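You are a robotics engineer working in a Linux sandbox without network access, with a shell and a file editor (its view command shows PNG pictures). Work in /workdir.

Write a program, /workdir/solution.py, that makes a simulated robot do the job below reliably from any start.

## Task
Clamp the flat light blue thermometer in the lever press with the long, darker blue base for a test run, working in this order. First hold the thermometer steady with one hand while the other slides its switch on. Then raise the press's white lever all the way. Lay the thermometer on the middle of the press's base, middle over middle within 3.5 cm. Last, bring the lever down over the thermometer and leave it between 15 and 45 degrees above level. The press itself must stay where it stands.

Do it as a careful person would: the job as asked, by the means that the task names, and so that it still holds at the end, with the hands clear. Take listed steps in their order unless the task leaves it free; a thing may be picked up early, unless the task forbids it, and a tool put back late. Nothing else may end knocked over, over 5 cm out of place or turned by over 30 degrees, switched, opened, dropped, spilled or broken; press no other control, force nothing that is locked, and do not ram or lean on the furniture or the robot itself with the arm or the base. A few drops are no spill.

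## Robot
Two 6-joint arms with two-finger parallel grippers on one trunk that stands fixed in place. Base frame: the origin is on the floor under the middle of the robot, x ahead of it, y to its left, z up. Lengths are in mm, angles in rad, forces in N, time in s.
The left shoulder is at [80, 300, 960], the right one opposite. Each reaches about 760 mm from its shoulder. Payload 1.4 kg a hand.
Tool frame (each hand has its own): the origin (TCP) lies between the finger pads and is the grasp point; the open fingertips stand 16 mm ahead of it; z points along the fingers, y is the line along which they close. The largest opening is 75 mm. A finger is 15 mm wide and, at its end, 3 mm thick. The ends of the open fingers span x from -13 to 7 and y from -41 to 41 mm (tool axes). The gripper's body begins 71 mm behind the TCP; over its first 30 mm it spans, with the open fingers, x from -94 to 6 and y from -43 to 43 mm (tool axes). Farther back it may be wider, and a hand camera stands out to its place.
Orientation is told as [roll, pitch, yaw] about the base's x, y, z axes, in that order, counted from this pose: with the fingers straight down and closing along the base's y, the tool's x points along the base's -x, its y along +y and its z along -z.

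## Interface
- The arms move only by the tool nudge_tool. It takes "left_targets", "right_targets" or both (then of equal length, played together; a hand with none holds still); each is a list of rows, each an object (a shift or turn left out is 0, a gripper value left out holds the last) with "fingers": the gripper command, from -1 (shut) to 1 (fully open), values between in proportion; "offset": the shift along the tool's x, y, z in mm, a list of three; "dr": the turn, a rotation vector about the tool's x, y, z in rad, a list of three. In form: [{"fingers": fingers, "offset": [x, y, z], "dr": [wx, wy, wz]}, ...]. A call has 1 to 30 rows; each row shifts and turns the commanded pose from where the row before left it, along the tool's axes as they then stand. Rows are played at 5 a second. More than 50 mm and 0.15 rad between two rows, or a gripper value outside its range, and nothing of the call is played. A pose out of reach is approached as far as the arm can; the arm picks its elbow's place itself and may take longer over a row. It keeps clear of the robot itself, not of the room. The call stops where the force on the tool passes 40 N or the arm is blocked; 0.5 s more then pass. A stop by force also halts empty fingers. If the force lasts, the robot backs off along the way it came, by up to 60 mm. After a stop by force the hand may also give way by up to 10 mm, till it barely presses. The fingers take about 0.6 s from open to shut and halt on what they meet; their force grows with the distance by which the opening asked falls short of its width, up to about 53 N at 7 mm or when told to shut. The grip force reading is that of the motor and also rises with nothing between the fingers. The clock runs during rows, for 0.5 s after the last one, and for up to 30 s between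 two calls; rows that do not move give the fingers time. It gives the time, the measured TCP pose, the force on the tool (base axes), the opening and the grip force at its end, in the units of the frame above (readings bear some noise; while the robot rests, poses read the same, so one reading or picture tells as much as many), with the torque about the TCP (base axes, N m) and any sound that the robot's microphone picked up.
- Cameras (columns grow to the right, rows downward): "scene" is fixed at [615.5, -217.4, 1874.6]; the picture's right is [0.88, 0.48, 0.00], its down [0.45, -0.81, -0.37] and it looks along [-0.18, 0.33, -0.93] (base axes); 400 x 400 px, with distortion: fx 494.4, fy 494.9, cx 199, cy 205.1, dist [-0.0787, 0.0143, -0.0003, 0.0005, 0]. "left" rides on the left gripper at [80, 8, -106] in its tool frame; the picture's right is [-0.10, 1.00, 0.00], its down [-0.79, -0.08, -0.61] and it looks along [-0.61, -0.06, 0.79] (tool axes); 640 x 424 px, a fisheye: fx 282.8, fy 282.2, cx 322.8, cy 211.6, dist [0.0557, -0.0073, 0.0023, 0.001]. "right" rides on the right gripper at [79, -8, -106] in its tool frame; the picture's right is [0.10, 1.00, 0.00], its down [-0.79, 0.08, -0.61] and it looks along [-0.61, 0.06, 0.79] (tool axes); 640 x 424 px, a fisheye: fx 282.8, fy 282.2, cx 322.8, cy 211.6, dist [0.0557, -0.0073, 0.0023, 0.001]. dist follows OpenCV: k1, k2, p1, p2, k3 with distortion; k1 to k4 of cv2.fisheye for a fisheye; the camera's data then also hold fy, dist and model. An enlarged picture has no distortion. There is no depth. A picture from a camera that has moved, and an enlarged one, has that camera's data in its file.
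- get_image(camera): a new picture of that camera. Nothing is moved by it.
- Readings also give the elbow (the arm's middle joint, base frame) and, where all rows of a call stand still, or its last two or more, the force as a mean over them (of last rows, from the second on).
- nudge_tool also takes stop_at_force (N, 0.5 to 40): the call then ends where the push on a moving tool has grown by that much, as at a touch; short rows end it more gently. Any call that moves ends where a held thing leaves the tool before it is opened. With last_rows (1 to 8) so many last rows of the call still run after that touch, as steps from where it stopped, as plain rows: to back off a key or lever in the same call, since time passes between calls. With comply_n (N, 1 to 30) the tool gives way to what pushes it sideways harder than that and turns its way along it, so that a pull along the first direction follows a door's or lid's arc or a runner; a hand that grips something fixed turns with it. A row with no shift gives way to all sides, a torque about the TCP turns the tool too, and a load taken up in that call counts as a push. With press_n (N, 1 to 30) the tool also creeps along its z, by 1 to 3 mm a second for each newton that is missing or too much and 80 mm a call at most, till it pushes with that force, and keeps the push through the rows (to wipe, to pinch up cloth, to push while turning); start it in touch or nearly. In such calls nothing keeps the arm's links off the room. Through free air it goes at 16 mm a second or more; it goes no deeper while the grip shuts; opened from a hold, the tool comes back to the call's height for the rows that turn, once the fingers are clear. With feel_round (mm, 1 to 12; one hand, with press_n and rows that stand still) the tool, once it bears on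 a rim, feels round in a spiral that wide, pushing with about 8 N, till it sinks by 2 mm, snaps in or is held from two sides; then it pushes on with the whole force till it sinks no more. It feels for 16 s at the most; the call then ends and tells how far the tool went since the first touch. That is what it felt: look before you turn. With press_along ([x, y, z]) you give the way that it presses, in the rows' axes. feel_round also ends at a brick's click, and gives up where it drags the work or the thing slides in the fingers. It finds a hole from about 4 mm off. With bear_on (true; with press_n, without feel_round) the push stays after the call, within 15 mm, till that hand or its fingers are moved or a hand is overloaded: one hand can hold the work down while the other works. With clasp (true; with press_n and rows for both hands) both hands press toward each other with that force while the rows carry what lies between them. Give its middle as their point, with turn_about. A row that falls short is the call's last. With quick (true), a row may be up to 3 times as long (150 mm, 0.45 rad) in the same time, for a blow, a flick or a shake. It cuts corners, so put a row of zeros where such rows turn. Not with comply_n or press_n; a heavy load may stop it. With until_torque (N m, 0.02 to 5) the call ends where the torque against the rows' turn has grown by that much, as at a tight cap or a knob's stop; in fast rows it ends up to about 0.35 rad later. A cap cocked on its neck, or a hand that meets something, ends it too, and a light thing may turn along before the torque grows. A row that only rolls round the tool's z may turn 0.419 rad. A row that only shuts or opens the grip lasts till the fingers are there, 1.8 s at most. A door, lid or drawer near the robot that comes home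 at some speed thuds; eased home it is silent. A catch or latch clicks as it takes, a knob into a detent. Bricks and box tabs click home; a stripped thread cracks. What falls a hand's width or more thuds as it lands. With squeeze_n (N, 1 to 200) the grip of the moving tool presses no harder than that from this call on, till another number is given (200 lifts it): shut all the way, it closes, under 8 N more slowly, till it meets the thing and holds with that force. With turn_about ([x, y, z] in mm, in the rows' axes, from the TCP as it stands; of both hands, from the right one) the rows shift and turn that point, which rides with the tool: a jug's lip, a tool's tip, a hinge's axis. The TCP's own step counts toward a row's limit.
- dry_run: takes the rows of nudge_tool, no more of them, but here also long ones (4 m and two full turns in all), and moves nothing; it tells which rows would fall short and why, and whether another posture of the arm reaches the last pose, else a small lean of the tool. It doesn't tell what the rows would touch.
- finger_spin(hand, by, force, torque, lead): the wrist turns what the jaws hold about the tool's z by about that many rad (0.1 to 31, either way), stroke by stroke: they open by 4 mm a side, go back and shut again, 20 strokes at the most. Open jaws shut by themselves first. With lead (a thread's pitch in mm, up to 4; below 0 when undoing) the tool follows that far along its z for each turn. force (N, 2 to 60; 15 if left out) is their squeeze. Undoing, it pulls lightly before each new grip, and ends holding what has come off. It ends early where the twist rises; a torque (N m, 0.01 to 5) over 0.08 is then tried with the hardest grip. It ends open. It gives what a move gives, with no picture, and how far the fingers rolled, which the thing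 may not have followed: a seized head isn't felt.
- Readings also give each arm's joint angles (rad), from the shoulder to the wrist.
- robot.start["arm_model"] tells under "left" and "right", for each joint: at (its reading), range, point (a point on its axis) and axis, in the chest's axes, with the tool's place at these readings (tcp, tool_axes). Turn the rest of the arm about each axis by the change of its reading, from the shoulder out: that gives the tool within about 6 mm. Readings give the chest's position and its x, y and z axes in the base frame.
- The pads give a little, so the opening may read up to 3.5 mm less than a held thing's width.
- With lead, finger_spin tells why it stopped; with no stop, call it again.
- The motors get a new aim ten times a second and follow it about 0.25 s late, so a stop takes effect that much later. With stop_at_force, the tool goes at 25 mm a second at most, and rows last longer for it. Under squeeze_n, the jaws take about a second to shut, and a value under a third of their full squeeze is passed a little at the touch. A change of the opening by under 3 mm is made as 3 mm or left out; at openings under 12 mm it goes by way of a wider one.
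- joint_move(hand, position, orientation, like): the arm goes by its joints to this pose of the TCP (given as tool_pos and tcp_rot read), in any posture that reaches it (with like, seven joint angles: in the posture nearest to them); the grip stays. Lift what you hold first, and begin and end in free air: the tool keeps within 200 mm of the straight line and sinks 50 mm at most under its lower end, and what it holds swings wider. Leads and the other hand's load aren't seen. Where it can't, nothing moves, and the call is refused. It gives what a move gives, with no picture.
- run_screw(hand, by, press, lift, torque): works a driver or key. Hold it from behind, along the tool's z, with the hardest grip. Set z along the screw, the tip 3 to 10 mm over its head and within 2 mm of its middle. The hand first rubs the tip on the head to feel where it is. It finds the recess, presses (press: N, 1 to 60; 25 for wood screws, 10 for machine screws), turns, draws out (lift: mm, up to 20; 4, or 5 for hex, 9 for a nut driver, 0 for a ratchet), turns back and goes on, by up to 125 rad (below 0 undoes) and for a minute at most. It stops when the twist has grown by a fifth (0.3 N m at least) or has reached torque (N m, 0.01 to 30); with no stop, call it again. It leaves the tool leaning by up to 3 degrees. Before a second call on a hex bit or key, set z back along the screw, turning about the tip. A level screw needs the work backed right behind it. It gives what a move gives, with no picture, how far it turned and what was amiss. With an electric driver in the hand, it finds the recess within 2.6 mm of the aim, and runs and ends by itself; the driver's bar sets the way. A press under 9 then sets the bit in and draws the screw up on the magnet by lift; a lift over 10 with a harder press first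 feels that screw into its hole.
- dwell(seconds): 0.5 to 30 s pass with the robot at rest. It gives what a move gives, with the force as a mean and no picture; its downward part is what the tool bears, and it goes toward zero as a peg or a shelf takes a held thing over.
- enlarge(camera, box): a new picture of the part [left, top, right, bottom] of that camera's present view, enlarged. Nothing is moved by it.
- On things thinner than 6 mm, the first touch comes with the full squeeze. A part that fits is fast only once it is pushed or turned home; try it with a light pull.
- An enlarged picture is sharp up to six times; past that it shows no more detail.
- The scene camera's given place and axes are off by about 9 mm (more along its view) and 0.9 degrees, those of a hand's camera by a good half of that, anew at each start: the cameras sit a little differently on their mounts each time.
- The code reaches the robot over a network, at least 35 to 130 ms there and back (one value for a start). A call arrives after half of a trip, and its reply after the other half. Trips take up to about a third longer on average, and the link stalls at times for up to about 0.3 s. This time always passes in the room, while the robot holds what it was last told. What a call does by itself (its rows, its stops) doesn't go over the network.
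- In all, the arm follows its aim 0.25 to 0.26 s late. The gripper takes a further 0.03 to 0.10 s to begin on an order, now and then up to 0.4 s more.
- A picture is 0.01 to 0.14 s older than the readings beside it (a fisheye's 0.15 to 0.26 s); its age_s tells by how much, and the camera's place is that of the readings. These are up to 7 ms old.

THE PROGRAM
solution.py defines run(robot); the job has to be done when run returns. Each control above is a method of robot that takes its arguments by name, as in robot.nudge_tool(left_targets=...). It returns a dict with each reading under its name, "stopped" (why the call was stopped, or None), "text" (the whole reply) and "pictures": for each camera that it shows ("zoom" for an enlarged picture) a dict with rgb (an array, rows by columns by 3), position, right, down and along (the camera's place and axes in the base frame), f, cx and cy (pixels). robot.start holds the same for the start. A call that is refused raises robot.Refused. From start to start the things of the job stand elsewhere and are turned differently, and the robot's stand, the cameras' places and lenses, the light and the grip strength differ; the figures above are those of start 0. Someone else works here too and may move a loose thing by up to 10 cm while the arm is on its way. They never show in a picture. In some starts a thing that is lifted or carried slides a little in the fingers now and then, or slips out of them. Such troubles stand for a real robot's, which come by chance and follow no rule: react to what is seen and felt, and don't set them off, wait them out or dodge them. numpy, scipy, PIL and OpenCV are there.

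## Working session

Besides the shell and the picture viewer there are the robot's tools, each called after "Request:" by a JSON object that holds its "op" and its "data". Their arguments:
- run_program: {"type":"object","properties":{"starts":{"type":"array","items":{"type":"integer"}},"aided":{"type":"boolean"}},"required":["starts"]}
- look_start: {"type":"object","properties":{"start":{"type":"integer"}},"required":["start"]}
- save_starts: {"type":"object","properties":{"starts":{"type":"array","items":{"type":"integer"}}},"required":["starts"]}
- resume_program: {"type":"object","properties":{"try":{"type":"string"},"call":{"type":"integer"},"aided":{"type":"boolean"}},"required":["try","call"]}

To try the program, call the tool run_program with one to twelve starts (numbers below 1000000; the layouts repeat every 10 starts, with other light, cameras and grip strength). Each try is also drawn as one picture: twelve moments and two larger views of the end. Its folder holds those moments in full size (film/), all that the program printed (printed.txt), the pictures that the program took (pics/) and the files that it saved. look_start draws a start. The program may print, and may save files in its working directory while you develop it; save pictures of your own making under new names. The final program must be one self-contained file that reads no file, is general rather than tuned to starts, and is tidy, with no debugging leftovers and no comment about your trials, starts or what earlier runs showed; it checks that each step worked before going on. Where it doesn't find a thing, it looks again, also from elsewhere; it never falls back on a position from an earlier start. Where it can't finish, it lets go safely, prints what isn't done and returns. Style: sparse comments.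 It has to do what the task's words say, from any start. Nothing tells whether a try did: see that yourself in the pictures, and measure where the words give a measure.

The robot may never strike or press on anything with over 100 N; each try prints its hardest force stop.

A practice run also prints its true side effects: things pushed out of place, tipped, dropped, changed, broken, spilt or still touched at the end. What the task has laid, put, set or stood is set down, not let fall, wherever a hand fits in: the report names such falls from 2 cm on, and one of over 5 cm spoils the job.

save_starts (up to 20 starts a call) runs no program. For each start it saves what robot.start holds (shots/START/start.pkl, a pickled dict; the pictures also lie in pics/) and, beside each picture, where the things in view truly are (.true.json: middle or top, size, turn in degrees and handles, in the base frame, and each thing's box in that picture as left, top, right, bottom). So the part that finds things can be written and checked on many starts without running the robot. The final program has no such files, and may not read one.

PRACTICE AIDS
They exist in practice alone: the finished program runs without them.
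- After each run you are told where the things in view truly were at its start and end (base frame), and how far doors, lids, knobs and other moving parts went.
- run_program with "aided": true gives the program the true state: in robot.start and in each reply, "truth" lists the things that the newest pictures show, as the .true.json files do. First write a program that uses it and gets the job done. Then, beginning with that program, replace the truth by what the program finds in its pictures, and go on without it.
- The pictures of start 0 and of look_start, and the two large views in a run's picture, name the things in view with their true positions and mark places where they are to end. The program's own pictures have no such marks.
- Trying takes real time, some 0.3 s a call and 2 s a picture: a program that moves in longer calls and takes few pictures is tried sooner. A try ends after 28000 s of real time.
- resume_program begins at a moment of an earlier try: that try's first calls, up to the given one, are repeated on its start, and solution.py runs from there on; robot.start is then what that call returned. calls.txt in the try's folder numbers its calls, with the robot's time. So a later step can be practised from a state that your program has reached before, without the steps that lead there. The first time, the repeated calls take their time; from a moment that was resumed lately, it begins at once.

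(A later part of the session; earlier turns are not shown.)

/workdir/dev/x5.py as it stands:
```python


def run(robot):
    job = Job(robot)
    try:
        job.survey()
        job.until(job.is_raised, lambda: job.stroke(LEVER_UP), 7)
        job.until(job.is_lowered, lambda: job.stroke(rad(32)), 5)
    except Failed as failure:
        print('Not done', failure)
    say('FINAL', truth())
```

```bash
cd /workdir && wc -l src/*.py dev/x5.py dev/hook.py && cat src/a_base.py src/b_shape.py
```

```text
  163 src/a_base.py
  133 src/b_shape.py
  291 src/c_see.py
  202 src/d_move.py
  141 src/e_lever.py
  138 src/f_thermo.py
  378 src/g_job.py
   11 dev/x5.py
   57 dev/hook.py
 1514 total
"""Switch the thermometer on and clamp it in the lever press."""
from collections import namedtuple

import cv2
import numpy as np
from scipy.spatial.transform import Rotation

SIDES = ('left', 'right')
OTHER = {'left': 'right', 'right': 'left'}
EX, EY, EZ = np.eye(3)
DOWN = np.diag([-1.0, 1.0, -1.0])
rad, deg, inv = np.radians, np.degrees, np.linalg.inv


class Failed(Exception):
    pass


# ---------------------------------------------------------------- geometry

def norm(v):
    return np.linalg.norm(v, axis=-1)


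def unit(v):
    return v / np.maximum(norm(v), 1e-9)[..., None]


def dot(a, b):
    return (a * b).sum(-1)


def vec(*parts):
    return np.stack(np.broadcast_arrays(*parts), -1).astype(float)


def wrap(a):
    return (a + np.pi) % (2 * np.pi) - np.pi


def grid(*axes):
    return [g.ravel() for g in np.meshgrid(*axes, indexing='ij')]


def pose(R=np.eye(3), p=(0, 0, 0)):
    p = np.asarray(p, float)
    T = np.zeros(np.broadcast_shapes(R.shape[:-2], p.shape[:-1]) + (4, 4))
    T[..., :3, :3], T[..., :3, 3], T[..., 3, 3] = R, p, 1
    return T


def rot(w):
    w = np.array(w, float)
    return Rotation.from_rotvec(w.reshape(-1, 3)).as_matrix().reshape(w.shape + (3,))


def rotvec(T):
    return Rotation.from_matrix(T[..., :3, :3].reshape(-1, 3, 3)).as_rotvec().reshape(T.shape[:-2] + (3,))


def shift(x=0, y=0, z=0):
    return pose(p=vec(x, y, z))


def turn(x=0, y=0, z=0):
    return pose(rot(vec(x, y, z)))


def place(T):
    return T[..., :3, 3]


def heading(T):
    return np.arctan2(T[..., 1, 0], T[..., 0, 0])


def carry(T, points):
    return points @ np.swapaxes(T[..., :3, :3], -1, -2) + T[..., None, :3, 3]


def frame(z, y):
    z = unit(z)
    y = unit(y - z * dot(y, z)[..., None])
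    return pose(np.stack(np.broadcast_arrays(np.cross(y, z), y, z), -1))


def leaning(towards, lean, spin=0):
    return turn(z=towards) @ turn(y=-lean) @ pose(DOWN) @ turn(z=spin)


# ---------------------------------------------------------------- arms

STIFFNESS = np.array([80, 80, 80, 10, 10, 10.0])
SLACK = rad([0.2, 0.1, 0.2, 0.28, 0.27, 0.3])  # lag by friction with no load
HEFT = np.array([0, 29, 21, 7, 7, 7])  # the weight that each joint carries, as if it hung from the hand
FLEX = np.array([0.1, 0.095, 0.1, 0.05, 0.05, 0.06])  # unread bend for each unit of lag


class Arm:
    """Closed-form kinematics; angles are yaw, three pitches, wrist tilt and spin."""

    def __init__(self, start, side):
        model, used = start['arm_model'][side], [0, 1, 3, 4, 5, 6]
        chest = pose(np.array(start['chest axes']).T, start['chest position'])
        pts = carry(chest, np.array(model['point'])[used])
        axes = unit(np.array(model['axis'])[used] @ chest[:3, :3].T)
        tool = chest @ pose(Rotation.from_matrix(np.array(model['tool_axes']).T).as_matrix(), model['tcp'])
        wrist = pts[4] + axes[4] * dot(pts[5] - pts[4], axes[4])
        self.base = np.r_[pts[0, :2], pts[1, 2]]
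        self.lengths = norm(np.diff([self.base, pts[1], pts[2], pts[3], wrist], axis=0))
        self.wrist = carry(inv(tool), wrist[None])[0]
        self.low, self.high = np.full(6, -9.0), np.full(6, 9.0)
        q = self.solve(tool)[0]
        sign = np.sign(dot(self.chain(q)[2], axes))
        span = np.array(model['range'])[used] - np.array(model['at'])[used, None]
        self.low, self.high = np.sort(q[:, None] + sign[:, None] * span).T

    def chain(self, q):
        """Tool pose, joint points and joint axes."""
        c, s = np.cos(q), np.sin(q)
        out, n = vec(c[..., 0], s[..., 0], 0), vec(-s[..., 0], c[..., 0], 0)
        pts = [self.base + 0 * out, self.base + self.lengths[0] * out]
        for length, a in zip(self.lengths[1:], np.moveaxis(np.cumsum(q[..., 1:4], -1), -1, 0)):
            link = np.sin(a)[..., None] * out + np.cos(a)[..., None] * EZ
            pts.append(pts[-1] + length * link)
        tilt = np.cross(n, link)
        z = c[..., 4:5] * link - s[..., 4:5] * n
        x = c[..., 5:] * tilt + s[..., 5:] * np.cross(z, tilt)
        R = np.stack([x, np.cross(z, x), z], -1)
        return (pose(R, pts[-1] - R @ self.wrist), np.stack(pts + pts[-1:], -2),
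                np.stack([EZ + 0 * n, n, n, n, tilt, z], -2))

    def tool(self, q):
        return self.chain(q)[0]

    def solve(self, T):
        """Joint angles for tool poses, and whether they are within reach."""
        r0, upper, fore, last = self.lengths
        x, z = T[..., :3, 0], T[..., :3, 2]
        w = place(T) + T[..., :3, :3] @ self.wrist - self.base
        yaw = np.arctan2(w[..., 1], w[..., 0])
        out, n = vec(np.cos(yaw), np.sin(yaw), 0), vec(-np.sin(yaw), np.cos(yaw), 0)
        link = unit(z - n * dot(z, n)[..., None])
        tilt = np.cross(n, link)
        v = w - last * link - r0 * out
        bend = (dot(v, v) - upper ** 2 - fore ** 2) / (2 * upper * fore)
        elbow = np.arccos(np.clip(bend, -1, 1))
        shoulder = np.arctan2(dot(v, out), v[..., 2]) - np.arctan2(fore * np.sin(elbow), upper + fore * np.cos(elbow))
        q = vec(yaw, shoulder, elbow, wrap(np.arctan2(dot(link, out), link[..., 2]) - shoulder - elbow),
                -np.arcsin(np.clip(dot(z, n), -1, 1)), np.arctan2(dot(x, np.cross(z, tilt)), dot(x, tilt)))
        return q, (np.abs(bend) < 1) & (self.room(q) > 0.06)

    def room(self, q):
        return np.minimum(q - self.low, self.high - q).min(-1)

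    def wind_up(self, q, force, at):
        """How far the soft joints must be led to exert a force at a point."""
        _, pts, axes = self.chain(q)
        return dot(np.cross(axes, at[..., None, :] - pts), force[..., None, :]) / 1000 / STIFFNESS

    def drag(self, q, lead=0):
        """How far friction lets the joints lag; it grows with their load."""
        return SLACK + 0.08 * np.abs(HEFT * self.wind_up(q, EZ, place(self.tool(q) @ shift(z=-110))) + lead)


# ---------------------------------------------------------------- shapes

# Balls (x, y, z, radius) in the tool frame; a finger's y counts from its pad.
FINGER = np.array([
    (3, 2, 13, 3), (-4, 2, 13, 3), (-10, 2, 12, 3), (2, 3, 4, 4), (-8, 3, 4, 4), (-17, 3, 4, 4),
    (1, 4, -8, 5), (-12, 4, -8, 5), (-25, 4, -8, 5), (-1, 6, -21, 7), (-17, 6, -21, 7), (-33, 6, -21, 7),
    (-3, 9, -36, 10), (-22, 9, -36, 10), (-42, 9, -36, 10),
    (-6, 12, -55, 13), (-30, 12, -55, 13), (-54, 12, -55, 13), (-78, 12, -60, 13)], float)
PALM = np.array([(x, y, -82, 18) for x in (-11, -44, -77) for y in (-28, 0, 28)]
                + [(-44, 0, -112, 36), (-44, 0, -150, 38)], float)
CAMERA = np.array([(15, 0, -118, 12), (45, 0, -118, 12), (84, 0, -112, 24)], float)
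# Balls on the arm: link, share of its length, height over it, radius.
LINKS = [(3, 1, 67, 40), (3, 0.5, 30, 36), (3, 0, 0, 42), (2, 0.8, 12, 36), (2, 0.6, 23, 36), (2, 0.4, 35, 36),
         (2, 0.2, 46, 38), (2, 0, 15, 50)]
PADS = np.r_[:12, 19:31]
HAND = 2 * len(FINGER) + len(PALM)


def hand_balls(gap):
    finger = FINGER + [0, gap / 2, 0, 0]
    return np.vstack([finger, finger * [1, -1, 1, 1], PALM, CAMERA])


ALLOWANCE = np.r_[np.minimum(0.07 * norm(hand_balls(0)[:, :3] - [0, 0, 13]), 14), [14] * len(LINKS)]


def arm_balls(arm, q, gap):
    T, pts, axes = arm.chain(q)
    hand, (j, share, height, radii) = hand_balls(gap), map(np.array, zip(*LINKS))
    link = pts[..., j + 1, :] - pts[..., j, :]
    links = pts[..., j, :] + share[:, None] * link + height[:, None] * np.cross(unit(link), axes[..., j, :])
    return np.concatenate([carry(T, hand[:, :3]), links], -2), np.r_[hand[:, 3], radii]


# Both things have their origin under their middle. The press's x points to its hinge,
# the thermometer's x away from its switch, which slides along -y.
HINGE = np.array([85, 0, 50.0])
BASE_TOP, LEVER_UP, SWITCH_WAY = 14, rad(80), 13


def lever_frame(angle):
    return shift(*HINGE) @ turn(y=angle)


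def parts(kind, joint):
    """Rounded boxes: colour, whether it moves, middle, half sizes, edge radius."""
    if kind == 'press':
        rows = [('blue', 0, (0, 0, 7), (100, 40, 7), 6),
                ('blue', 0, (84.2, 18.2, 35), (13.8, 3.7, 25), 2),
                ('blue', 0, (84.2, -18.2, 35), (13.8, 3.7, 25), 2),
                ('white', 1, (-87.5, 0, 0), (97.5, 11.1, 6.5), 4.8),
                (None, 1, (-50, 0, -20), (12, 12, 14), 2)]
        rows += [(None, 0, (35 + 20 * x, 20 * y, 17), (18 - 14.5 * abs(x), 18 - 14.5 * abs(y), 3), 0)
                 for x, y in ((1, 0), (-1, 0), (0, 1), (0, -1))]
    else:
        rows = [('blue', 0, (0, 0, 11), (55, 22, 11), 9.4),
                ('dark', 0, (-35, 0, 22.3), (8, 13, 0), 0),
                ('dark', 0, (5.2, 0, 22.3), (10.1, 18.1, 0), 0),
                (None, 0, (-35, 6.5 - joint, 27), (7, 5.8, 5), 2)]
    return [(colour, moves, (lever_frame(joint) if moves else np.eye(4)) @ shift(*middle), np.array(half, float), r)
            for colour, moves, middle, half, r in rows]


def distance(boxes, T, points):
    """Signed distance from points to the nearest of the boxes of a thing at T."""
    best = np.inf
    for _, _, B, half, r in boxes:
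        d = np.abs(carry(inv(T @ B), points)) - (half - r)
        best = np.minimum(best, norm(np.maximum(d, 0)) + np.minimum(d.max(-1), 0) - r)
    return best


def ray_entry(box, eye, points):
    local = carry(inv(box[2]), np.vstack([eye, points]))
    d = local[1:] - local[0] + 1e-9
    a, b = (-box[3] - 1 - local[0]) / d, (box[3] + 1 - local[0]) / d
    enter, leave = np.minimum(a, b).max(1), np.maximum(a, b).min(1)
    return np.where(np.maximum(enter, 0) < leave, enter, np.inf)


def box_edges(half, r, eye, spacing):
    """Rows of point, outward normal and tangent on the outline of a rounded box."""
    inner, rows = half - r, []
    for a in np.flatnonzero(inner >= 2):
        b = [k for k in range(3) if k != a]
        n = max(2, int(2 * inner[a] / (spacing if r else spacing / 2)))
        along = ((np.arange(n) + 0.5) / n * 2 - 1) * (inner[a] - (0 if r else 1.5))
        for corner in np.array([(1, 1), (1, -1), (-1, 1), (-1, -1)]):
            if r:
                d = eye[b] - inner[b] * corner
                angles = np.arctan2(d[1], d[0]) + np.array([1, -1]) * np.arccos(min(1, r / norm(d)))
                normals = [m for m in vec(np.cos(angles), np.sin(angles)) if (m * corner >= 0).all()]
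            else:
                normals = [np.array([corner[0], 0.0])] if corner[1] > 0 else []
            for m in normals:
                block = np.zeros((n, 3, 3))
                block[:, 0, a], block[:, 2, a] = along, 1
                block[:, 0, b], block[:, 1, b] = inner[b] * corner + r * m, m
                rows.append(block)
    return np.concatenate(rows) if rows else np.zeros((0, 3, 3))


def outline(kind, joint, eye, spacing=4.0):
    """The edges that show from eye, with their colours and whether they are on the lever."""
    boxes = parts(kind, joint)
    edges, colours, moving = [], [], []
    for i, (colour, moves, B, half, r) in enumerate(boxes):
        if colour is None:
            continue
        e = box_edges(half, r, carry(inv(B), eye[None])[0], spacing) @ B[:3, :3].T
        e[:, 0] += place(B)
        for j, other in enumerate(boxes):
            if j != i and other[3][2] > 0 and (r or j):
                entry = ray_entry(other, eye, e[:, 0])
                e = e[np.isinf(entry) if other[0] in (colour, None) else entry > 1]
        edges.append(e)
        colours += [colour] * len(e)
        moving += [moves] * len(e)
    return np.concatenate(edges), np.array(colours), np.array(moving, bool)


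def finger_outline(gap):
    line = np.array([(-44, 2.1, -27), (-34, 1.7, -13), (-25, 1.8, 0), (-12, 0, 14), (-4, 0, 16), (5.9, 0, 16),
                     (5.9, 2.9, 16), (6, 4.3, 8), (6, 5.8, 0), (6, 7.4, -10), (6, 11.5, -20), (6, 15.7, -30),
                     (6, 19.9, -40), (6, 23.1, -48)]) + [0, gap / 2, 0]
    step = np.diff(line, axis=0)
    points = np.vstack([line[:-1] + t * step for t in (0.17, 0.5, 0.83)])
    tangents = np.tile(unit(step), (3, 1))
    one = np.stack([points, np.cross(tangents, points - [80, 0, -106]), tangents], 1)
    one[:, 1] = unit(one[:, 1])
    return np.concatenate([one, one * [1, -1, 1]])
```

```bash
cd /workdir && cat src/c_see.py
```

```text
# ---------------------------------------------------------------- seeing

class View:
    """A picture, with the arm's joint angles if it is a hand camera's."""

    def __init__(self, picture, side='scene', arm=None, q=None):
        self.side, self.q = side, q
        axes = np.column_stack([picture['right'], picture['down'], picture['along']])
        self.given = pose(Rotation.from_matrix(axes).as_matrix(), picture['position'])
        self.mount = None if arm is None else inv(arm.tool(q)) @ self.given
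        self.focal = np.array([picture['f'], picture.get('fy') or picture['f']])
        self.centre = np.array([picture['cx'], picture['cy']])
        self.dist, self.fisheye = picture.get('dist'), picture.get('model') == 'fisheye'
        rgb = np.asarray(picture['rgb'], np.float32) + 10
        blue, light = np.log(rgb[..., 2] / rgb[..., 0]), np.log(rgb.mean(2))
        self.maps = {'blue': blue, 'white': light - blue, 'dark': -0.5 * light,
                     'green': np.log(rgb[..., 1] / rgb[..., 0])}
        rows, cols = np.indices(blue.shape)
        self.clear = np.pad(np.ones_like(blue)[2:-2, 2:-2], 2)
        if self.fisheye:
            self.clear[np.hypot(cols - self.centre[0], rows - self.centre[1]) > 320] = 0

    def pixels(self, points):
        k, xy, z = self.dist, points[..., :2], points[..., 2]
        if self.fisheye:
            r = np.maximum(norm(xy), 1e-9)
            t = np.minimum(np.arctan2(r, z), 1.5)
            scale = t * np.polyval([*k[3::-1], 1], t * t) / r
        else:
            scale = 1 / np.maximum(z, 1)
            if k is not None:
                scale = scale * np.polyval([k[1], k[0], 1], np.minimum(dot(xy, xy) * scale ** 2, 1))
        return xy * scale[..., None] * self.focal + self.centre

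    def at(self, image, uv):
        lookup = uv.astype(np.float32).reshape(len(uv), -1, 2)
        return cv2.remap(image, lookup, None, cv2.INTER_LINEAR).reshape(uv.shape[:-1])

    def shows(self, uv):
        return self.at(self.clear, uv) > 0.99

    def hide(self, centres, radii):
        for c, r in zip(centres, radii):
            if c[2] > r / 2:
                u, v = self.pixels(c)
                size = self.focal[0] * np.arcsin(min(1, r / norm(c)))
                cv2.circle(self.clear, (int(u), int(v)), int(1.1 * size + 2), 0, -1)

    def find_edges(self, M, edges, colours, reach):
        """For each model edge point the strongest edge across it, within reach pixels."""
        uv, out, along = (self.pixels(carry(M, edges[:, 0] + 0.1 * d)) for d in (0, edges[:, 1], edges[:, 2]))
        n = unit((along - uv)[:, ::-1] * [1, -1])
        n *= np.sign(dot(out - uv, n))[:, None]
        steps = np.arange(-reach - 3, reach + 3.01, 0.5)
        lines = uv[:, None] + steps[:, None] * n[:, None]
        profile = sum((colours == c)[:, None] * self.at(self.maps[c], lines) for c in set(colours))
        profile = cv2.GaussianBlur(profile, (0, 1), 1.6)
        drop, steps = (profile[:, :-4] - profile[:, 4:])[:, 4:-4], steps[6:-6]
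        j = (drop * np.exp(-0.5 * (steps / (1.2 * reach)) ** 2))[:, 1:-1].argmax(1) + 1
        a, b, c = (drop[np.arange(len(j)), j + d] for d in (-1, 0, 1))
        found = uv + (steps[j] + 0.5 * np.clip(0.5 * (a - c) / np.minimum(a - 2 * b + c, -1e-6), -1, 1))[:, None] * n
        shown = self.shows(uv)
        return found, n, shown & self.shows(found) & (b > 0.09) & (b >= a) & (b >= c), shown


# What is estimated: the errors of the arms and cameras, the counter's height and the two things.
JOINTS = {'left': np.r_[0:6], 'right': np.r_[12:18]}
MOUNT = {'left': np.r_[6:12], 'right': np.r_[18:24], 'scene': np.r_[24:30]}
TOP, LEVER = 30, 34
THING = {'press': np.r_[31:35], 'thermometer': np.r_[35:41]}
ARM_DOUBT = np.r_[rad([0.6, 1.2, 1.5, 3, 2, 2]), [0.007] * 3, 4.5, 3, 5.5]
ARM_DRIFT = rad([0.1, 0.2, 0.25, 0.4, 0.3, 0.3])
MAP = np.meshgrid(np.arange(200, 850, 5), np.arange(-550, 550, 5), indexing='ij')
FOOTPRINT = vec(*grid([-46, -23, 0, 23, 46], [-13, 13]), 11)  # the thermometer as balls of radius 11
MARKS = np.array([[(bx, y, 22), (ox, y, 22)] for bx, ox in ((-17, -35), (-17, 5), (25, 5), (-48, -35))
                  for y in (-9, 0, 9)] + [[(25, 0, 22), (42, 0, 22)]], float)


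class World:
    """Kalman filter fed by fitting the things' outlines to pictures."""

    def __init__(self, arms, top):
        self.arms, self.switch = arms, 0
        self.x = np.zeros(41)
        self.x[TOP] = top
        self.P = np.diag(np.r_[ARM_DOUBT, ARM_DOUBT, [0.011] * 3, 7, 7, 12, 40, np.ones(10)] ** 2)

    @property
    def top(self):
        return self.x[TOP]

    def joint(self, kind):
        return np.clip(self.x[LEVER], 0, LEVER_UP) if kind == 'press' else self.switch

    def thing(self, kind, x=None):
        x = self.x if x is None else x
        v = np.moveaxis(x[..., THING[kind]], -1, 0)
        T = shift(v[0], v[1], x[..., TOP]) @ turn(z=v[2])
        return T if kind == 'press' else T @ shift(z=v[3]) @ turn(v[4], v[5])

    def camera(self, view, x=None):
        x = self.x if x is None else x
        e = x[..., MOUNT[view.side]]
        mount = view.given if view.side == 'scene' else view.mount
        T = pose(rot(e[..., :3]) @ mount[:3, :3], place(mount) + e[..., 3:])
        return T if view.side == 'scene' else self.arms[view.side].tool(view.q + x[..., JOINTS[view.side]]) @ T

    def doubt(self, index, spread, value=None):
        """Forget what was known of these numbers."""
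        self.P[index, :] = self.P[:, index] = 0
        self.P[index, index] = np.square(spread)
        if value is not None:
            self.x[index] = value

    def put(self, T, loose=False):
        """Expect the thermometer near T, lying flat unless loose."""
        tilt = rotvec(turn(z=-heading(T)) @ T)[:2]
        value = [*place(T)[:2], heading(T), *((place(T)[2] - self.top, *tilt) if loose else (0, 0, 0))]
        self.doubt(THING['thermometer'], [40, 40, 0.3, *((8, 0.12, 0.12) if loose else (0.2, 0.003, 0.003))], value)

    def relative(self, view, kind, x):
        if kind == 'fingers':
            return inv(self.camera(view, x)) @ self.arms[view.side].tool(view.q + x[..., JOINTS[view.side]])
        return inv(self.camera(view, x)) @ self.thing(kind, x)

    def edges(self, kind, x, eye):
        """A thing's outline, allowing for the other thing before or behind it."""
        joint = {'press': x[LEVER], 'thermometer': self.switch}
        edges, colours, moving = outline(kind, joint.pop(kind), eye)
        other, = joint
        points = carry(inv(self.thing(other, x)) @ self.thing(kind, x), np.vstack([eye, edges[:, 0] + edges[:, 1]]))
        entry = np.array([ray_entry(box, points[0], points[1:]) for box in parts(other, joint[other])])
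        if kind == 'thermometer':
            colours = np.where((colours == 'blue') & np.isfinite(entry[0]), 'white', colours)
        shown = (entry[1:5].min(0) if kind == 'thermometer' else entry[0]) > 1
        return edges[shown], colours[shown], moving[shown]

    def fit(self, view, kind, guess, reach_mm, gap=75):
        """Share of the outline that fits, number of fitting points, and the updated state."""
        index = MOUNT[view.side]
        if kind != 'fingers':
            index = np.r_[index, JOINTS.get(view.side, []), TOP, THING[kind]].astype(int)
        prior = self.P[np.ix_(index, index)]
        prior_inv, probe = inv(prior), np.minimum(np.sqrt(np.diag(prior)), 0.1) / 100
        x, lead = self.x.copy(), guess
        pixel = view.focal[0] / max(norm(place(self.relative(view, kind, guess))), 140)
        noise = max(0.7, 0.45 * pixel)
        for reach in np.maximum(np.array([1, 0.6, 0.4, 0.25, 0.15]) * reach_mm * pixel, 3):
            M = self.relative(view, kind, lead)
            if kind == 'fingers':
                edges = finger_outline(gap)
                colours, moving = np.full(len(edges), 'dark'), np.zeros(len(edges), bool)
            else:
                edges, colours, moving = self.edges(kind, lead, place(inv(M)))
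            if len(edges) < 25:
                return 0, 0, None
            found, n, ok, shown = view.find_edges(M, edges, colours, reach)
            if ok.sum() < 25:
                return 0, 0, None
            on_lever = carry(inv(lever_frame(lead[LEVER])), edges[ok, 0])

            def misfit(x):
                points = np.where(moving[ok, None], carry(lever_frame(x[..., LEVER]), on_lever), edges[ok, 0])
                return dot(view.pixels(carry(self.relative(view, kind, x), points)) - found[ok], n[ok])

            soft = max(noise, reach / 5)
            x, r = lead.copy(), misfit(lead)
            for _ in range(4):
                nearby = np.tile(x, (len(index), 1))
                nearby[np.arange(len(index)), index] += probe
                slope = (misfit(nearby) - r) / probe[:, None]
                weighted = slope / (soft ** 2 + r ** 2) / 2
                info = weighted @ slope.T + prior_inv
                x[index] -= np.linalg.solve(info, weighted @ r + prior_inv @ (x - self.x)[index])
                r = misfit(x)
            lead = x
        change = (x - self.x)[index]
        if change @ prior_inv @ change > 30:
            return 0, 0, None
        good = (np.abs(r) < 1.6 * noise).sum()
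        gain = self.P[:, index] @ prior_inv
        state = self.x + gain @ change, self.P - gain @ (prior - inv(info)) @ gain.T
        return good / max(shown.sum(), 1), good, state

    def search(self, view, kind, radius, turns, count=3):
        """States with the thing where its colours match best around its expected place."""
        T, camera, step = self.thing(kind), self.camera(view), 3
        n, pad = int(radius / step), 42
        xs = np.arange(-n - pad, n + pad + 1) * step
        layers, peaks = {}, []

        def window(colour, p):
            z = round(p[2] / 6) * 6
            if z not in layers:
                layers[z] = view.pixels(carry(inv(camera), place(T) + vec(xs[:, None], xs, z)))
            if (colour, z) not in layers:
                layers[colour, z] = np.where(view.shows(layers[z]), view.at(view.maps[colour], layers[z]), np.nan)
            i, j = np.rint(p[:2] / step).astype(int) + pad
            return layers[colour, z][i:i + 2 * n + 1, j:j + 2 * n + 1]

        for a in turns:
            R = turn(z=a) @ pose(T[:3, :3])
            eye = (place(camera) - place(T)) @ R[:3, :3]
            edges, colours, _ = outline(kind, self.joint(kind), eye, 10)
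            edges, colours = edges[colours != 'dark'], list(colours[colours != 'dark'])
            pairs = edges[:, :1] + np.array([[-4], [4]]) * edges[:, 1:2]
            if kind == 'thermometer':
                pairs, colours = np.concatenate([pairs, MARKS]), colours + ['blue'] * len(MARKS)
            score = 0
            for k, ((p, q), colour) in enumerate(zip(carry(R, pairs), colours)):
                contrast = np.clip(window(colour, p) - window(colour, q), -0.3, 0.3)
                if kind == 'thermometer' and k < len(edges):  # bluer than the counter, less so than the press
                    contrast = np.maximum(contrast, -0.6 * contrast)
                score = score + np.where(np.isnan(contrast), 0, contrast - 0.1)
            i, j = np.unravel_index(score.argmax(), score.shape)
            peaks.append((score[i, j], (i - n) * step, (j - n) * step, a))
        guesses = []
        for _, *move in sorted(peaks, reverse=True):
            x = self.x.copy()
            x[THING[kind][:3]] += move
            if len(guesses) < count and all(norm((x - g)[THING[kind][:3]] * [1, 1, 80]) > 15 for g in guesses):
                guesses.append(x)
        return guesses

    def adopt(self, view, kind, guesses, needed, reach=8, gap=75):
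        """Take over the best fit from these guesses and tell its share, or 0 if it is too poor."""
        share, good, state = max((self.fit(view, kind, g, reach, gap) for g in guesses), key=lambda f: f[0] * f[1])
        if share < needed or good < min(40, 66 * needed):
            return 0
        self.x, self.P = state[0], (state[1] + state[1].T) / 2
        return share

    def loosen(self, kind):
        """Allow for a thing having been moved since it was last seen."""
        T = self.thing(kind)
        if kind == 'press':
            self.doubt(THING[kind][:3], [40, 40, 0.3])
        else:
            near = distance(parts('press', self.joint('press')), self.thing('press'), carry(T, FOOTPRINT)).min() < 14
            self.put(T, near or T[2, 3] > self.top + 4)

    def see(self, view, kind, radius, swing, needed):
        """Update from a picture; the thing may be radius mm and swing rad off."""
        if view.side != 'scene':
            self.P[JOINTS[view.side], JOINTS[view.side]] += ARM_DRIFT ** 2
        self.P[THING[kind][:3], THING[kind][:3]] += np.square([0.4, 0.4, 0.003])
        unmoved = self.x.copy(), self.P.copy()
        if radius > 20:
            self.loosen(kind)
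        guesses = [self.x] + self.search(view, kind, radius, np.linspace(-swing, swing, int(swing / rad(2)) | 1))
        if kind == 'thermometer' and swing > np.pi / 2:
            guesses += [g + np.pi * (np.arange(len(g)) == THING[kind][2]) for g in guesses[1:]]
        share = self.adopt(view, kind, guesses, needed)
        if radius > 20:
            # A thing that has stayed in its place tells the errors of this camera and its arm.
            moved, (self.x, self.P) = (self.x, self.P), unmoved
            if share and not self.adopt(view, kind, moved[:1], 0.9 * share):
                self.x, self.P = moved
        return share > 0

    def see_lever(self, view):
        self.doubt(LEVER, 1)
        guesses = np.tile(self.x, (15, 1))
        guesses[1:, LEVER] = np.linspace(0, LEVER_UP, 14)
        return self.adopt(view, 'press', guesses, 0.6)

    def see_fingers(self, view, gap):
        guesses = [self.x.copy() for _ in range(7)]
        for g, move in zip(guesses[1:], np.vstack([np.eye(3), -np.eye(3)])):
            g[MOUNT[view.side][3:]] += 7 * move
        return self.adopt(view, 'fingers', guesses, 0.55, 10, gap)

    def sample(self, view, colour, points):
        uv = view.pixels(carry(inv(self.camera(view)), points))
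        return np.where(view.shows(uv), view.at(view.maps[colour], uv), np.nan)

    def display_contrast(self, view):
        patch = vec(*grid(np.arange(0, 10.5), np.arange(-12, 12.5)), 22.3)
        dark = self.sample(view, 'dark', carry(self.thing('thermometer'), patch))
        return 2 * np.subtract(*np.percentile(dark, [92, 30]))

    def bare_counter(self, view):
        """Which cells of the map look like the counter around the two things."""
        points = vec(*MAP, self.top)
        look = np.dstack([self.sample(view, colour, points) for colour in ('blue', 'green', 'dark')])
        look = cv2.medianBlur(np.nan_to_num(look, nan=9), 5)
        press, body = (distance(parts(kind, 0), self.thing(kind), points) for kind in THING)
        usual = np.median(look[np.abs(np.minimum(press, body) - 35) < 15], 0)
        return (np.abs(look - usual) < [0.08, 0.06, 0.17]).all(-1) | (body < 22)
```

```bash
cd /workdir && cat src/d_move.py
```

```text
# ---------------------------------------------------------------- moving

def rows_between(T):
    step = inv(T[:-1]) @ T[1:]
    return place(step), rotvec(step)


def resample(way, n):
    along = np.r_[0, np.cumsum(norm(np.diff(way, axis=0)) + 1e-9)]
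    return vec(*(np.interp(np.linspace(0, along[-1], n + 1), along, column) for column in way.T))


class Body:
    """The robot and what it knows of its surroundings. Angles and poses are the true ones as far as known."""

    def __init__(self, robot):
        self.robot, self.state = robot, dict(robot.start)
        self.arms = {side: Arm(robot.start, side) for side in SIDES}
        self.world = World(self.arms, min(robot.start[side + '_tool_pos'][2] for side in SIDES))
        self.aim = {side: self.reading(side) for side in SIDES}
        self.rest, self.adrift = {}, set(SIDES)
        self.front, self.back, self.bare = 0, np.inf, None
        self.rng, self.setbacks = np.random.default_rng(0), 0

    def whim(self, shape):
        """Noise for the planners' costs, so that what has failed is not planned the same way again."""
        return min(self.setbacks, 3) * self.rng.random(shape)

    def reading(self, side):
        R = Rotation.from_euler('xyz', self.state[side + '_tcp_rot']).as_matrix() @ DOWN
        return self.arms[side].solve(pose(R, self.state[side + '_tool_pos']))[0]

    def offset(self, side):
        return self.world.x[JOINTS[side]]

    def q(self, side):
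        read = self.reading(side)
        lag, drag = self.aim[side] - read, self.arms[side].drag(read)
        return read + self.offset(side) - FLEX * (lag - np.clip(lag, -drag, drag))

    def tool(self, side):
        return self.arms[side].tool(self.q(side))

    def gap(self, side):
        return self.state[side + '_finger_gap']

    def balls(self, side):
        return arm_balls(self.arms[side], self.q(side), self.gap(side))

    def send(self, ways, pace=1.0, gaps=None, rest=0, **options):
        """Lead arms through lists of joint angles; False if the call fell short or was stopped."""
        ways = {side: np.vstack([self.aim[side], np.array(way) - self.offset(side)]) for side, way in ways.items()}
        for n in range(1, 400):
            steps = {side: rows_between(self.arms[side].tool(resample(way, n))) for side, way in ways.items()}
            if all(norm(p).max() < 40 * pace and norm(w).max() < 0.14 * pace for p, w in steps.values()):
                break
        rows = {}
        for side, (p, w) in steps.items():
            rows[side] = [{'offset': a.tolist(), 'dr': b.tolist()} for a, b in zip(p, w)] + [{} for _ in range(rest)]
            if side in (gaps or {}):
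                rows[side][0]['fingers'] = float(np.clip(gaps[side] / 37.5 - 1, -1, 1))
        for i in range(0, n + rest, 30):
            reply = self.robot.nudge_tool(**{side + '_targets': r[i:i + 30] for side, r in rows.items()}, **options)
            self.state.update(reply)
            for side in ways:
                self.aim[side] = resample(ways[side], n)[min(i + 30, n)]
            short = [line for line in reply['text'].splitlines() if 'short by' in line]
            halted = [side for side in SIDES if reply['stopped'] or any(side + ' hand' in line for line in short)]
            self.aim.update({side: self.reading(side) for side in halted})
            self.adrift.update(halted)
            if halted:
                return False
        return True

    def restate(self, side):
        """Give the aim as an absolute pose; after a halt it is known only roughly."""
        T = self.arms[side].tool(self.aim[side])
        angles = Rotation.from_matrix(T[:3, :3] @ DOWN).as_euler('xyz')
        self.state.update(self.robot.joint_move(hand=side, position=place(T).tolist(), orientation=angles.tolist()))
        self.adrift.discard(side)

    def led(self, side):
        return self.aim[side] + self.offset(side)

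    def fingers(self, side, gap, force=200):
        self.send({side: [self.led(side)]}, gaps={side: gap}, rest=5 if force < 200 else 3, squeeze_n=force)

    def follow(self, side, way, pace):
        last = way[-1] - (way[-2] if len(way) > 1 else self.q(side))
        return self.send({side: [*way[:-1], way[-1] + self.arms[side].drag(way[-1]) * np.clip(last / rad(1), -1, 1)]}, pace)

    def settle(self, side, T, within=1.5):
        """Work off what the joints' friction leaves short of T."""
        goal = self.arms[side].solve(T)[0]
        drag = self.arms[side].drag(goal)
        for _ in range(5):
            if norm(place(self.tool(side)) - place(T)) < within:
                return True
            miss, lag = goal - self.q(side), self.led(side) - self.q(side)
            lead = np.sign(miss) * np.clip(lag * np.sign(miss), 0.6 * drag, 3 * drag)
            self.send({side: [np.where(np.abs(miss) > rad(0.1), goal + lead, self.led(side))]})
        return norm(place(self.tool(side)) - place(T)) < 3.5 * within

    def line(self, side, T, pace=0.4):
        arm, start = self.arms[side], self.tool(side)
        t = np.linspace(0, 1, 7)[1:, None]
        R = start[:3, :3] @ rot(t * rotvec(inv(start) @ T))
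        points = place(start) + t * (place(T) - place(start))
        way = arm.solve(pose(R, points))[0]
        way = way[np.logical_and.accumulate((norm(place(arm.tool(way)) - points) < 3) & (arm.room(way) > 0))]
        return len(way) > 0 and self.follow(side, way, pace) and len(way) == len(points)

    def scene(self, lever=None, thermometer=None):
        """Boxes and poses of the two things, as they are or as they will be."""
        w = self.world
        return {'press': (parts('press', w.joint('press') if lever is None else lever), w.thing('press')),
                'thermometer': (parts('thermometer', w.switch), w.thing('thermometer') if thermometer is None else thermometer)}

    def room(self, side, q, gap, scene=None, touch=(), other=None):
        """Least distance of the arm to anything, less an allowance that grows away from the fingertips."""
        centres, radii = arm_balls(self.arms[side], q, gap)
        height = centres[..., 2] - self.world.top
        clutter = np.maximum(height - 70, np.minimum(self.back - centres[..., 0], 430 - np.abs(centres[..., 1])))
        clutter[..., PADS] = np.inf
        if 'counter' in touch:
            height[..., PADS] = np.inf
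        d = np.minimum(height, clutter)
        for kind, (boxes, T) in (self.scene() if scene is None else scene).items():
            near = distance(boxes, T, centres)
            if kind in touch:
                near[..., PADS] = np.inf
            d = np.minimum(d, near)
        least = (d - radii - ALLOWANCE).min(-1)
        return least if other is None else np.minimum(least, apart((centres, radii), other))

    def route(self, side, goal, gap):
        """A short way through free air, straight or by one or two via points."""
        arm, start, other = self.arms[side], self.q(side), self.balls(OTHER[side])

        def room(q):
            return np.where(arm.room(q) > 0.02, self.room(side, q, gap, other=other), -50)

        ends = np.minimum(room(np.array([start, goal])) - 1.5, 15)

        def around(q, n):
            T = arm.tool(q) @ shift(z=-self.rng.uniform(0, 90, n))
            via, ok = arm.solve(pose(p=self.rng.normal([-20, 0, 50], [35, 35, 45], (n, 3))) @ T)
            return via[ok & (room(via) > 15)]

        ways = [np.array([start, goal])]
        first, second, middle = around(start, 40), around(goal, 40), around((start + goal) / 2, 40)
        ways += [np.array([start, via, goal]) for via in (*first, *second, *middle)]
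        ways += [np.array([start, a, b, goal]) for a, b in zip(first, second)]
        ways += [np.array([start, a, self.rest.get(side, m), b, goal]) for a, m, b in zip(first, middle, second)]
        best = (-np.inf, None)
        for way in sorted(ways, key=lambda w: norm(np.diff(w, axis=0)).sum()):
            q = resample(way, 30)
            gone = norm(place(arm.tool(q))[:, None] - place(arm.tool(q[[0, -1]])))
            spare = (room(q) - np.minimum((ends + 0.2 * gone).min(1), 15)).min()
            if spare > 0:
                return way[1:]
            best = max(best, (spare, way), key=lambda b: b[0])
        if best[0] < -12:
            raise Failed(f'no free way for the {side} hand')
        return best[1][1:]

    def travel(self, side, T, gap=75):
        goal = self.arms[side].solve(T)[0]
        if abs(gap - self.gap(side)) > 4:
            self.fingers(side, gap)
        for _ in range(2):
            if self.follow(side, self.route(side, goal, gap), 0.8):
                return
        raise Failed(f'the {side} hand was held up on its way')

    def view(self, side, near=None, size=0):
        """A new picture with the robot's own parts masked; the scene camera's is enlarged around near."""
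        if side != 'scene':
            view = View(self.robot.get_image(camera=side)['pictures'][side], side, self.arms[side], self.reading(side))
        elif near is None:
            view = View(self.robot.get_image(camera='scene')['pictures']['scene'])
        else:
            whole = View(self.robot.start['pictures']['scene'])
            local = carry(inv(self.world.camera(whole)), near[None])[0]
            half = max(34, size * whole.focal[0] / local[2])
            middle = np.clip(whole.pixels(local), half, np.array(whole.clear.shape[::-1]) - half)
            box = [int(v) for v in (*(middle - half), *(middle + half))]
            view = View(self.robot.enlarge(camera='scene', box=box)['pictures']['zoom'])
        for arm in SIDES:
            centres, radii = self.balls(arm)
            count = HAND if arm == side else len(radii)
            view.hide(carry(inv(self.world.camera(view)), centres[:count]), radii[:count])
        return view


def apart(a, b):
    """Least distance between two arms' balls, less an allowance."""
    ca, cb = (np.float32(c - [500, 0, 1000]) for c in (a[0], b[0]))
    square = dot(ca, ca)[..., None] + dot(cb, cb)[..., None, :] - 2 * ca @ np.swapaxes(cb, -1, -2)
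    return (np.sqrt(np.abs(square)) - np.float32(1.1 * (a[1][:, None] + b[1]) + 4)).min((-1, -2))
```

```bash
cd /workdir && cat src/e_lever.py
```

```text
# ---------------------------------------------------------------- planning the lever

GRIP_RADIUS, LEVER_GAP, PRESS_WEIGHT, COUNTER_FRICTION = 171, 46, 7, 0.2
EFFORTS = np.arange(4, 31, 2.0)
# slant: how far the force on the lever may be turned from its arc toward the vertical; spots: where the base is held
Style = namedtuple('Style', 'sign slant spots')
STYLES = [Style(1, 0, [-82, -70, -56, -40]), Style(1, rad(25), [-70, -56, -40, -24]),
          Style(-1, rad(33), [-74, -58]), Style(-1, rad(10), [31, 38])]
Stroke = namedtuple('Stroke', 'holder hold weight friction grip style end')


def strain(arm, q, lead):
    """Above 1, leading the joints by this much is more than the arm allows."""
    T, pts, axes = arm.chain(q)
    swing = (lead[..., None] * axes).sum(-2)
    way = (lead[..., None] * np.cross(axes, place(T)[..., None, :] - pts)).sum(-2)
    within = (arm.room(q + lead) > 0.03) & ((q + lead)[..., 2] > 0.25)
    return np.where(within, np.maximum(norm(way) / 185, norm(swing) / rad(36)), 9)


def lever_load(angle, style):
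    """Grip point, and the force there for each newton along the arc."""
    L = lever_frame(angle)
    slant = np.clip(np.minimum(angle, LEVER_UP - angle) if style.sign > 0 else angle, 0, style.slant)
    return place(L @ shift(-GRIP_RADIUS)), style.sign * (L[..., :3, 2] - np.tan(slant)[..., None] * L[..., :3, 0])


def answer(force, weight, friction):
    """The holding hand's force: down, and against the lever's level force as far as its friction allows."""
    return vec(-np.clip(0.8 * force[..., 0], -friction * weight, friction * weight), 0, -weight)


def stands(point, force, spot, brace):
    """Whether the press neither tips nor slides under the two hands' forces."""
    total = force + brace - PRESS_WEIGHT * EZ
    moment = np.cross(point, force) + np.cross(spot, brace)
    load = -total[..., 2]
    push = np.hypot(total[..., 0], moment[..., 2] / 100)
    return (np.abs(moment[..., 0]) < 30 * load) & (np.abs(moment[..., 1]) < 88 * load) & (push < COUNTER_FRICTION * load)


def fingertip(T):
    """The lowest point of the shut fingers, in the tool frame."""
    slope = -T[..., 2, 0]
    return vec(-3 + 8 * np.clip(slope / 0.15, -1, 1), 3 * np.clip(-T[..., 2, 1] / 0.15, -1, 1), 16)


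def holds(body, side, angles, style):
    """Ways to hold the base down: poses in the press's frame, joint angles, weights, frictions, and the efforts allowed."""
    arm, press = body.arms[side], body.world.thing('press')
    x, y, towards, lean, spin = grid(style.spots, np.arange(-21, 22, 7), rad(np.arange(0, 360, 15)),
                                     rad([10, 18, 25, 32, 38, 48, 54, 60]), rad([-115, -90, -60, -30, 0, 30, 60, 90, 115]))
    spot, R = vec(x, y, BASE_TOP), leaning(towards, lean, spin)
    T = pose(p=spot) @ R @ pose(p=-fingertip(R))
    q, ok = arm.solve(press @ T)
    keep = ok & (q[:, 2] > 0.5) & arm.solve(press @ T @ shift(z=-40))[1]
    T, q, spot, towards, lean, spin = (v[keep] for v in (T, q, spot, towards, lean, spin))
    friction = np.where(lean < rad(40), 0.55, 0.15)  # leaning further, the fingers touch with their smooth sides
    down, across = (arm.wind_up(q, f, carry(press, spot)) for f in (-EZ, -style.sign * press[:3, 0]))
    weight = np.zeros(len(q))
    for newtons in range(8, 33, 2):
        worst = np.maximum(strain(arm, q, newtons * down), strain(arm, q, newtons * (down + friction[:, None] * across)))
        weight[(worst < 1) & (newtons * np.hypot(1, friction) < 33)] = newtons
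    effort, free = np.zeros((len(q), len(angles))), np.zeros(len(q), bool)
    hovering = arm.solve(shift(z=2) @ press @ T)[0]
    for k in np.argsort(angles):
        point, force = lever_load(angles[k], style)
        force = EFFORTS[:, None] * force
        able = stands(point, force, spot[:, None], answer(force, weight[:, None], friction[:, None]))
        i = np.flatnonzero(~free & able.any(1))
        free[i] = body.room(side, hovering[i], 0, body.scene(angles[k])) > 0
        effort[:, k] = (able * EFFORTS).max(1) * free
    rank = effort.sum(1) / np.maximum((effort > 0).sum(1), 1) + 0.1 * weight - 0.5 * np.abs(q[:, 4]) + body.whim(len(q))
    order = np.argsort(-rank)
    order = order[effort[order].max(1) > 0]
    kinds = vec(spot[:, 0], np.round(towards / rad(30)), np.round(spin / rad(60)), friction, np.minimum((effort == 0).sum(1), 2))
    best = order[np.sort(np.unique(kinds[order], axis=0, return_index=True)[1])][:350]
    return T[best], q[best], weight[best], friction[best], effort[best]


def lever_grips(body, side, angles, style):
    """Grips on the lever in its own frame, with joint angles, the effort allowed and the awkwardness at each angle."""
    arm, press = body.arms[side], body.world.thing('press')
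    roll, pitch, flip = grid(rad(np.arange(-120, 121, 15)), rad(np.arange(-60, 106, 15)), [0, np.pi])
    G = shift(-GRIP_RADIUS) @ turn(x=roll) @ turn(y=-pitch) @ pose(DOWN) @ turn(z=flip) @ shift(5, 0, -1)
    T = press @ lever_frame(angles) @ G[:, None]
    q, ok = arm.solve(T)
    back, back_ok = arm.solve(T @ shift(z=-35))
    ok &= back_ok & (q[..., 2] > 0.5)
    for k, angle in enumerate(angles):
        i, scene = np.flatnonzero(ok[:, k]), body.scene(angle)
        ok[i, k] = np.minimum(body.room(side, q[i, k], LEVER_GAP, scene), body.room(side, back[i, k], LEVER_GAP, scene)) > 1
    G, q, roll, ok = (v[ok.any(1)] for v in (G, q, roll, ok))
    point, force = lever_load(angles, style)
    lead = arm.wind_up(q, force @ press[:3, :3].T, carry(press, point))
    rate = (arm.solve(press @ lever_frame(angles + 0.01 * style.sign) @ G[:, None])[0] - q) / 0.01
    drag = arm.drag(q, 14 * lead) * np.sign(rate)
    loss = dot(drag * STIFFNESS, rate) * 1000 / GRIP_RADIUS
    effort = np.max([newtons * (strain(arm, q, newtons * lead + 2 * drag) < 1) for newtons in EFFORTS], 0)
    awkward = 0.12 * loss + 6 * np.maximum(np.abs(q[..., 4]) - 1, 0) + (np.abs(np.sin(roll)) + 2 * body.whim(len(G)))[:, None]
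    return G, q, (effort - 0.15 * loss) * ok, awkward


def plan_stroke(body, start, end, needed):
    """The first of up to three strokes that take the lever from start to end with the most force in hand."""
    angles = np.linspace(start, end, max(2, int(np.ceil(abs(end - start) / rad(10.5))) + 1))
    options = {}
    for holder, style in [(side, style) for side in SIDES for style in STYLES if style.sign * (end - start) > 0]:
        lifter = OTHER[holder]
        G, ql, lifted, awkward = lever_grips(body, lifter, angles, style)
        g, k = np.nonzero(lifted > 0)
        if not len(g):
            continue
        lifting = arm_balls(body.arms[lifter], ql[g, k], LEVER_GAP)
        jumps = np.abs(np.diff(ql, axis=1)).max(-1) > rad(45)
        for H, qh, weight, friction, held in zip(*holds(body, holder, angles, style)):
            space = np.full(lifted.shape, -1.0)
            space[g, k] = apart(lifting, arm_balls(body.arms[holder], qh, 0))
            power = np.minimum(lifted, held)
            value = np.minimum(power, needed) + 0.2 * power + 0.15 * np.minimum(space, 20) - awkward
            value[(space < 0) | (power <= 0)] = -np.inf
            for i in range(len(angles)):
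                for j in range(i + 1, len(angles)):
                    least = np.where(jumps[:, i:j].any(1), -np.inf, value[:, i:j + 1].min(1))
                    if least.max() > options.get((i, j), (-np.inf,))[0]:
                        options[i, j] = least.max(), Stroke(holder, H, weight, friction, G[least.argmax()], style, angles[j]), power[least.argmax(), i:j + 1].min(), awkward[least.argmax(), i:j + 1].max(), space[least.argmax(), i:j + 1].min()
    last = len(angles) - 1
    cuts = [(0, last)] + [(0, i, last) for i in range(1, last)]
    cuts += [(0, i, j, last) for i in range(1, last) for j in range(i + 1, last)]

    def worth(cut):
        values = [options.get(part, (-30,))[0] for part in zip(cut, cut[1:])]
        return min(values) + 0.2 * np.mean(values) - 2 * len(values) - 100 * (cut[:2] not in options)

    cut = max(cuts, key=worth)
    if cut[:2] not in options:
        raise Failed('the lever is out of reach for two hands')
    plan_stroke.info = ' '.join(f'[{deg(angles[j]):.0f}{o[1].holder[0]} p{o[2]:.0f} a{o[3]:.1f} s{o[4]:.0f} W{o[1].weight:.0f}{"+" if o[1].friction > .3 else "-"} sl{deg(o[1].style.slant):.0f}]' if o else '[none]' for i, j in zip(cut, cut[1:]) for o in [options.get((i, j))])
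    return options[cut[:2]][1]
```

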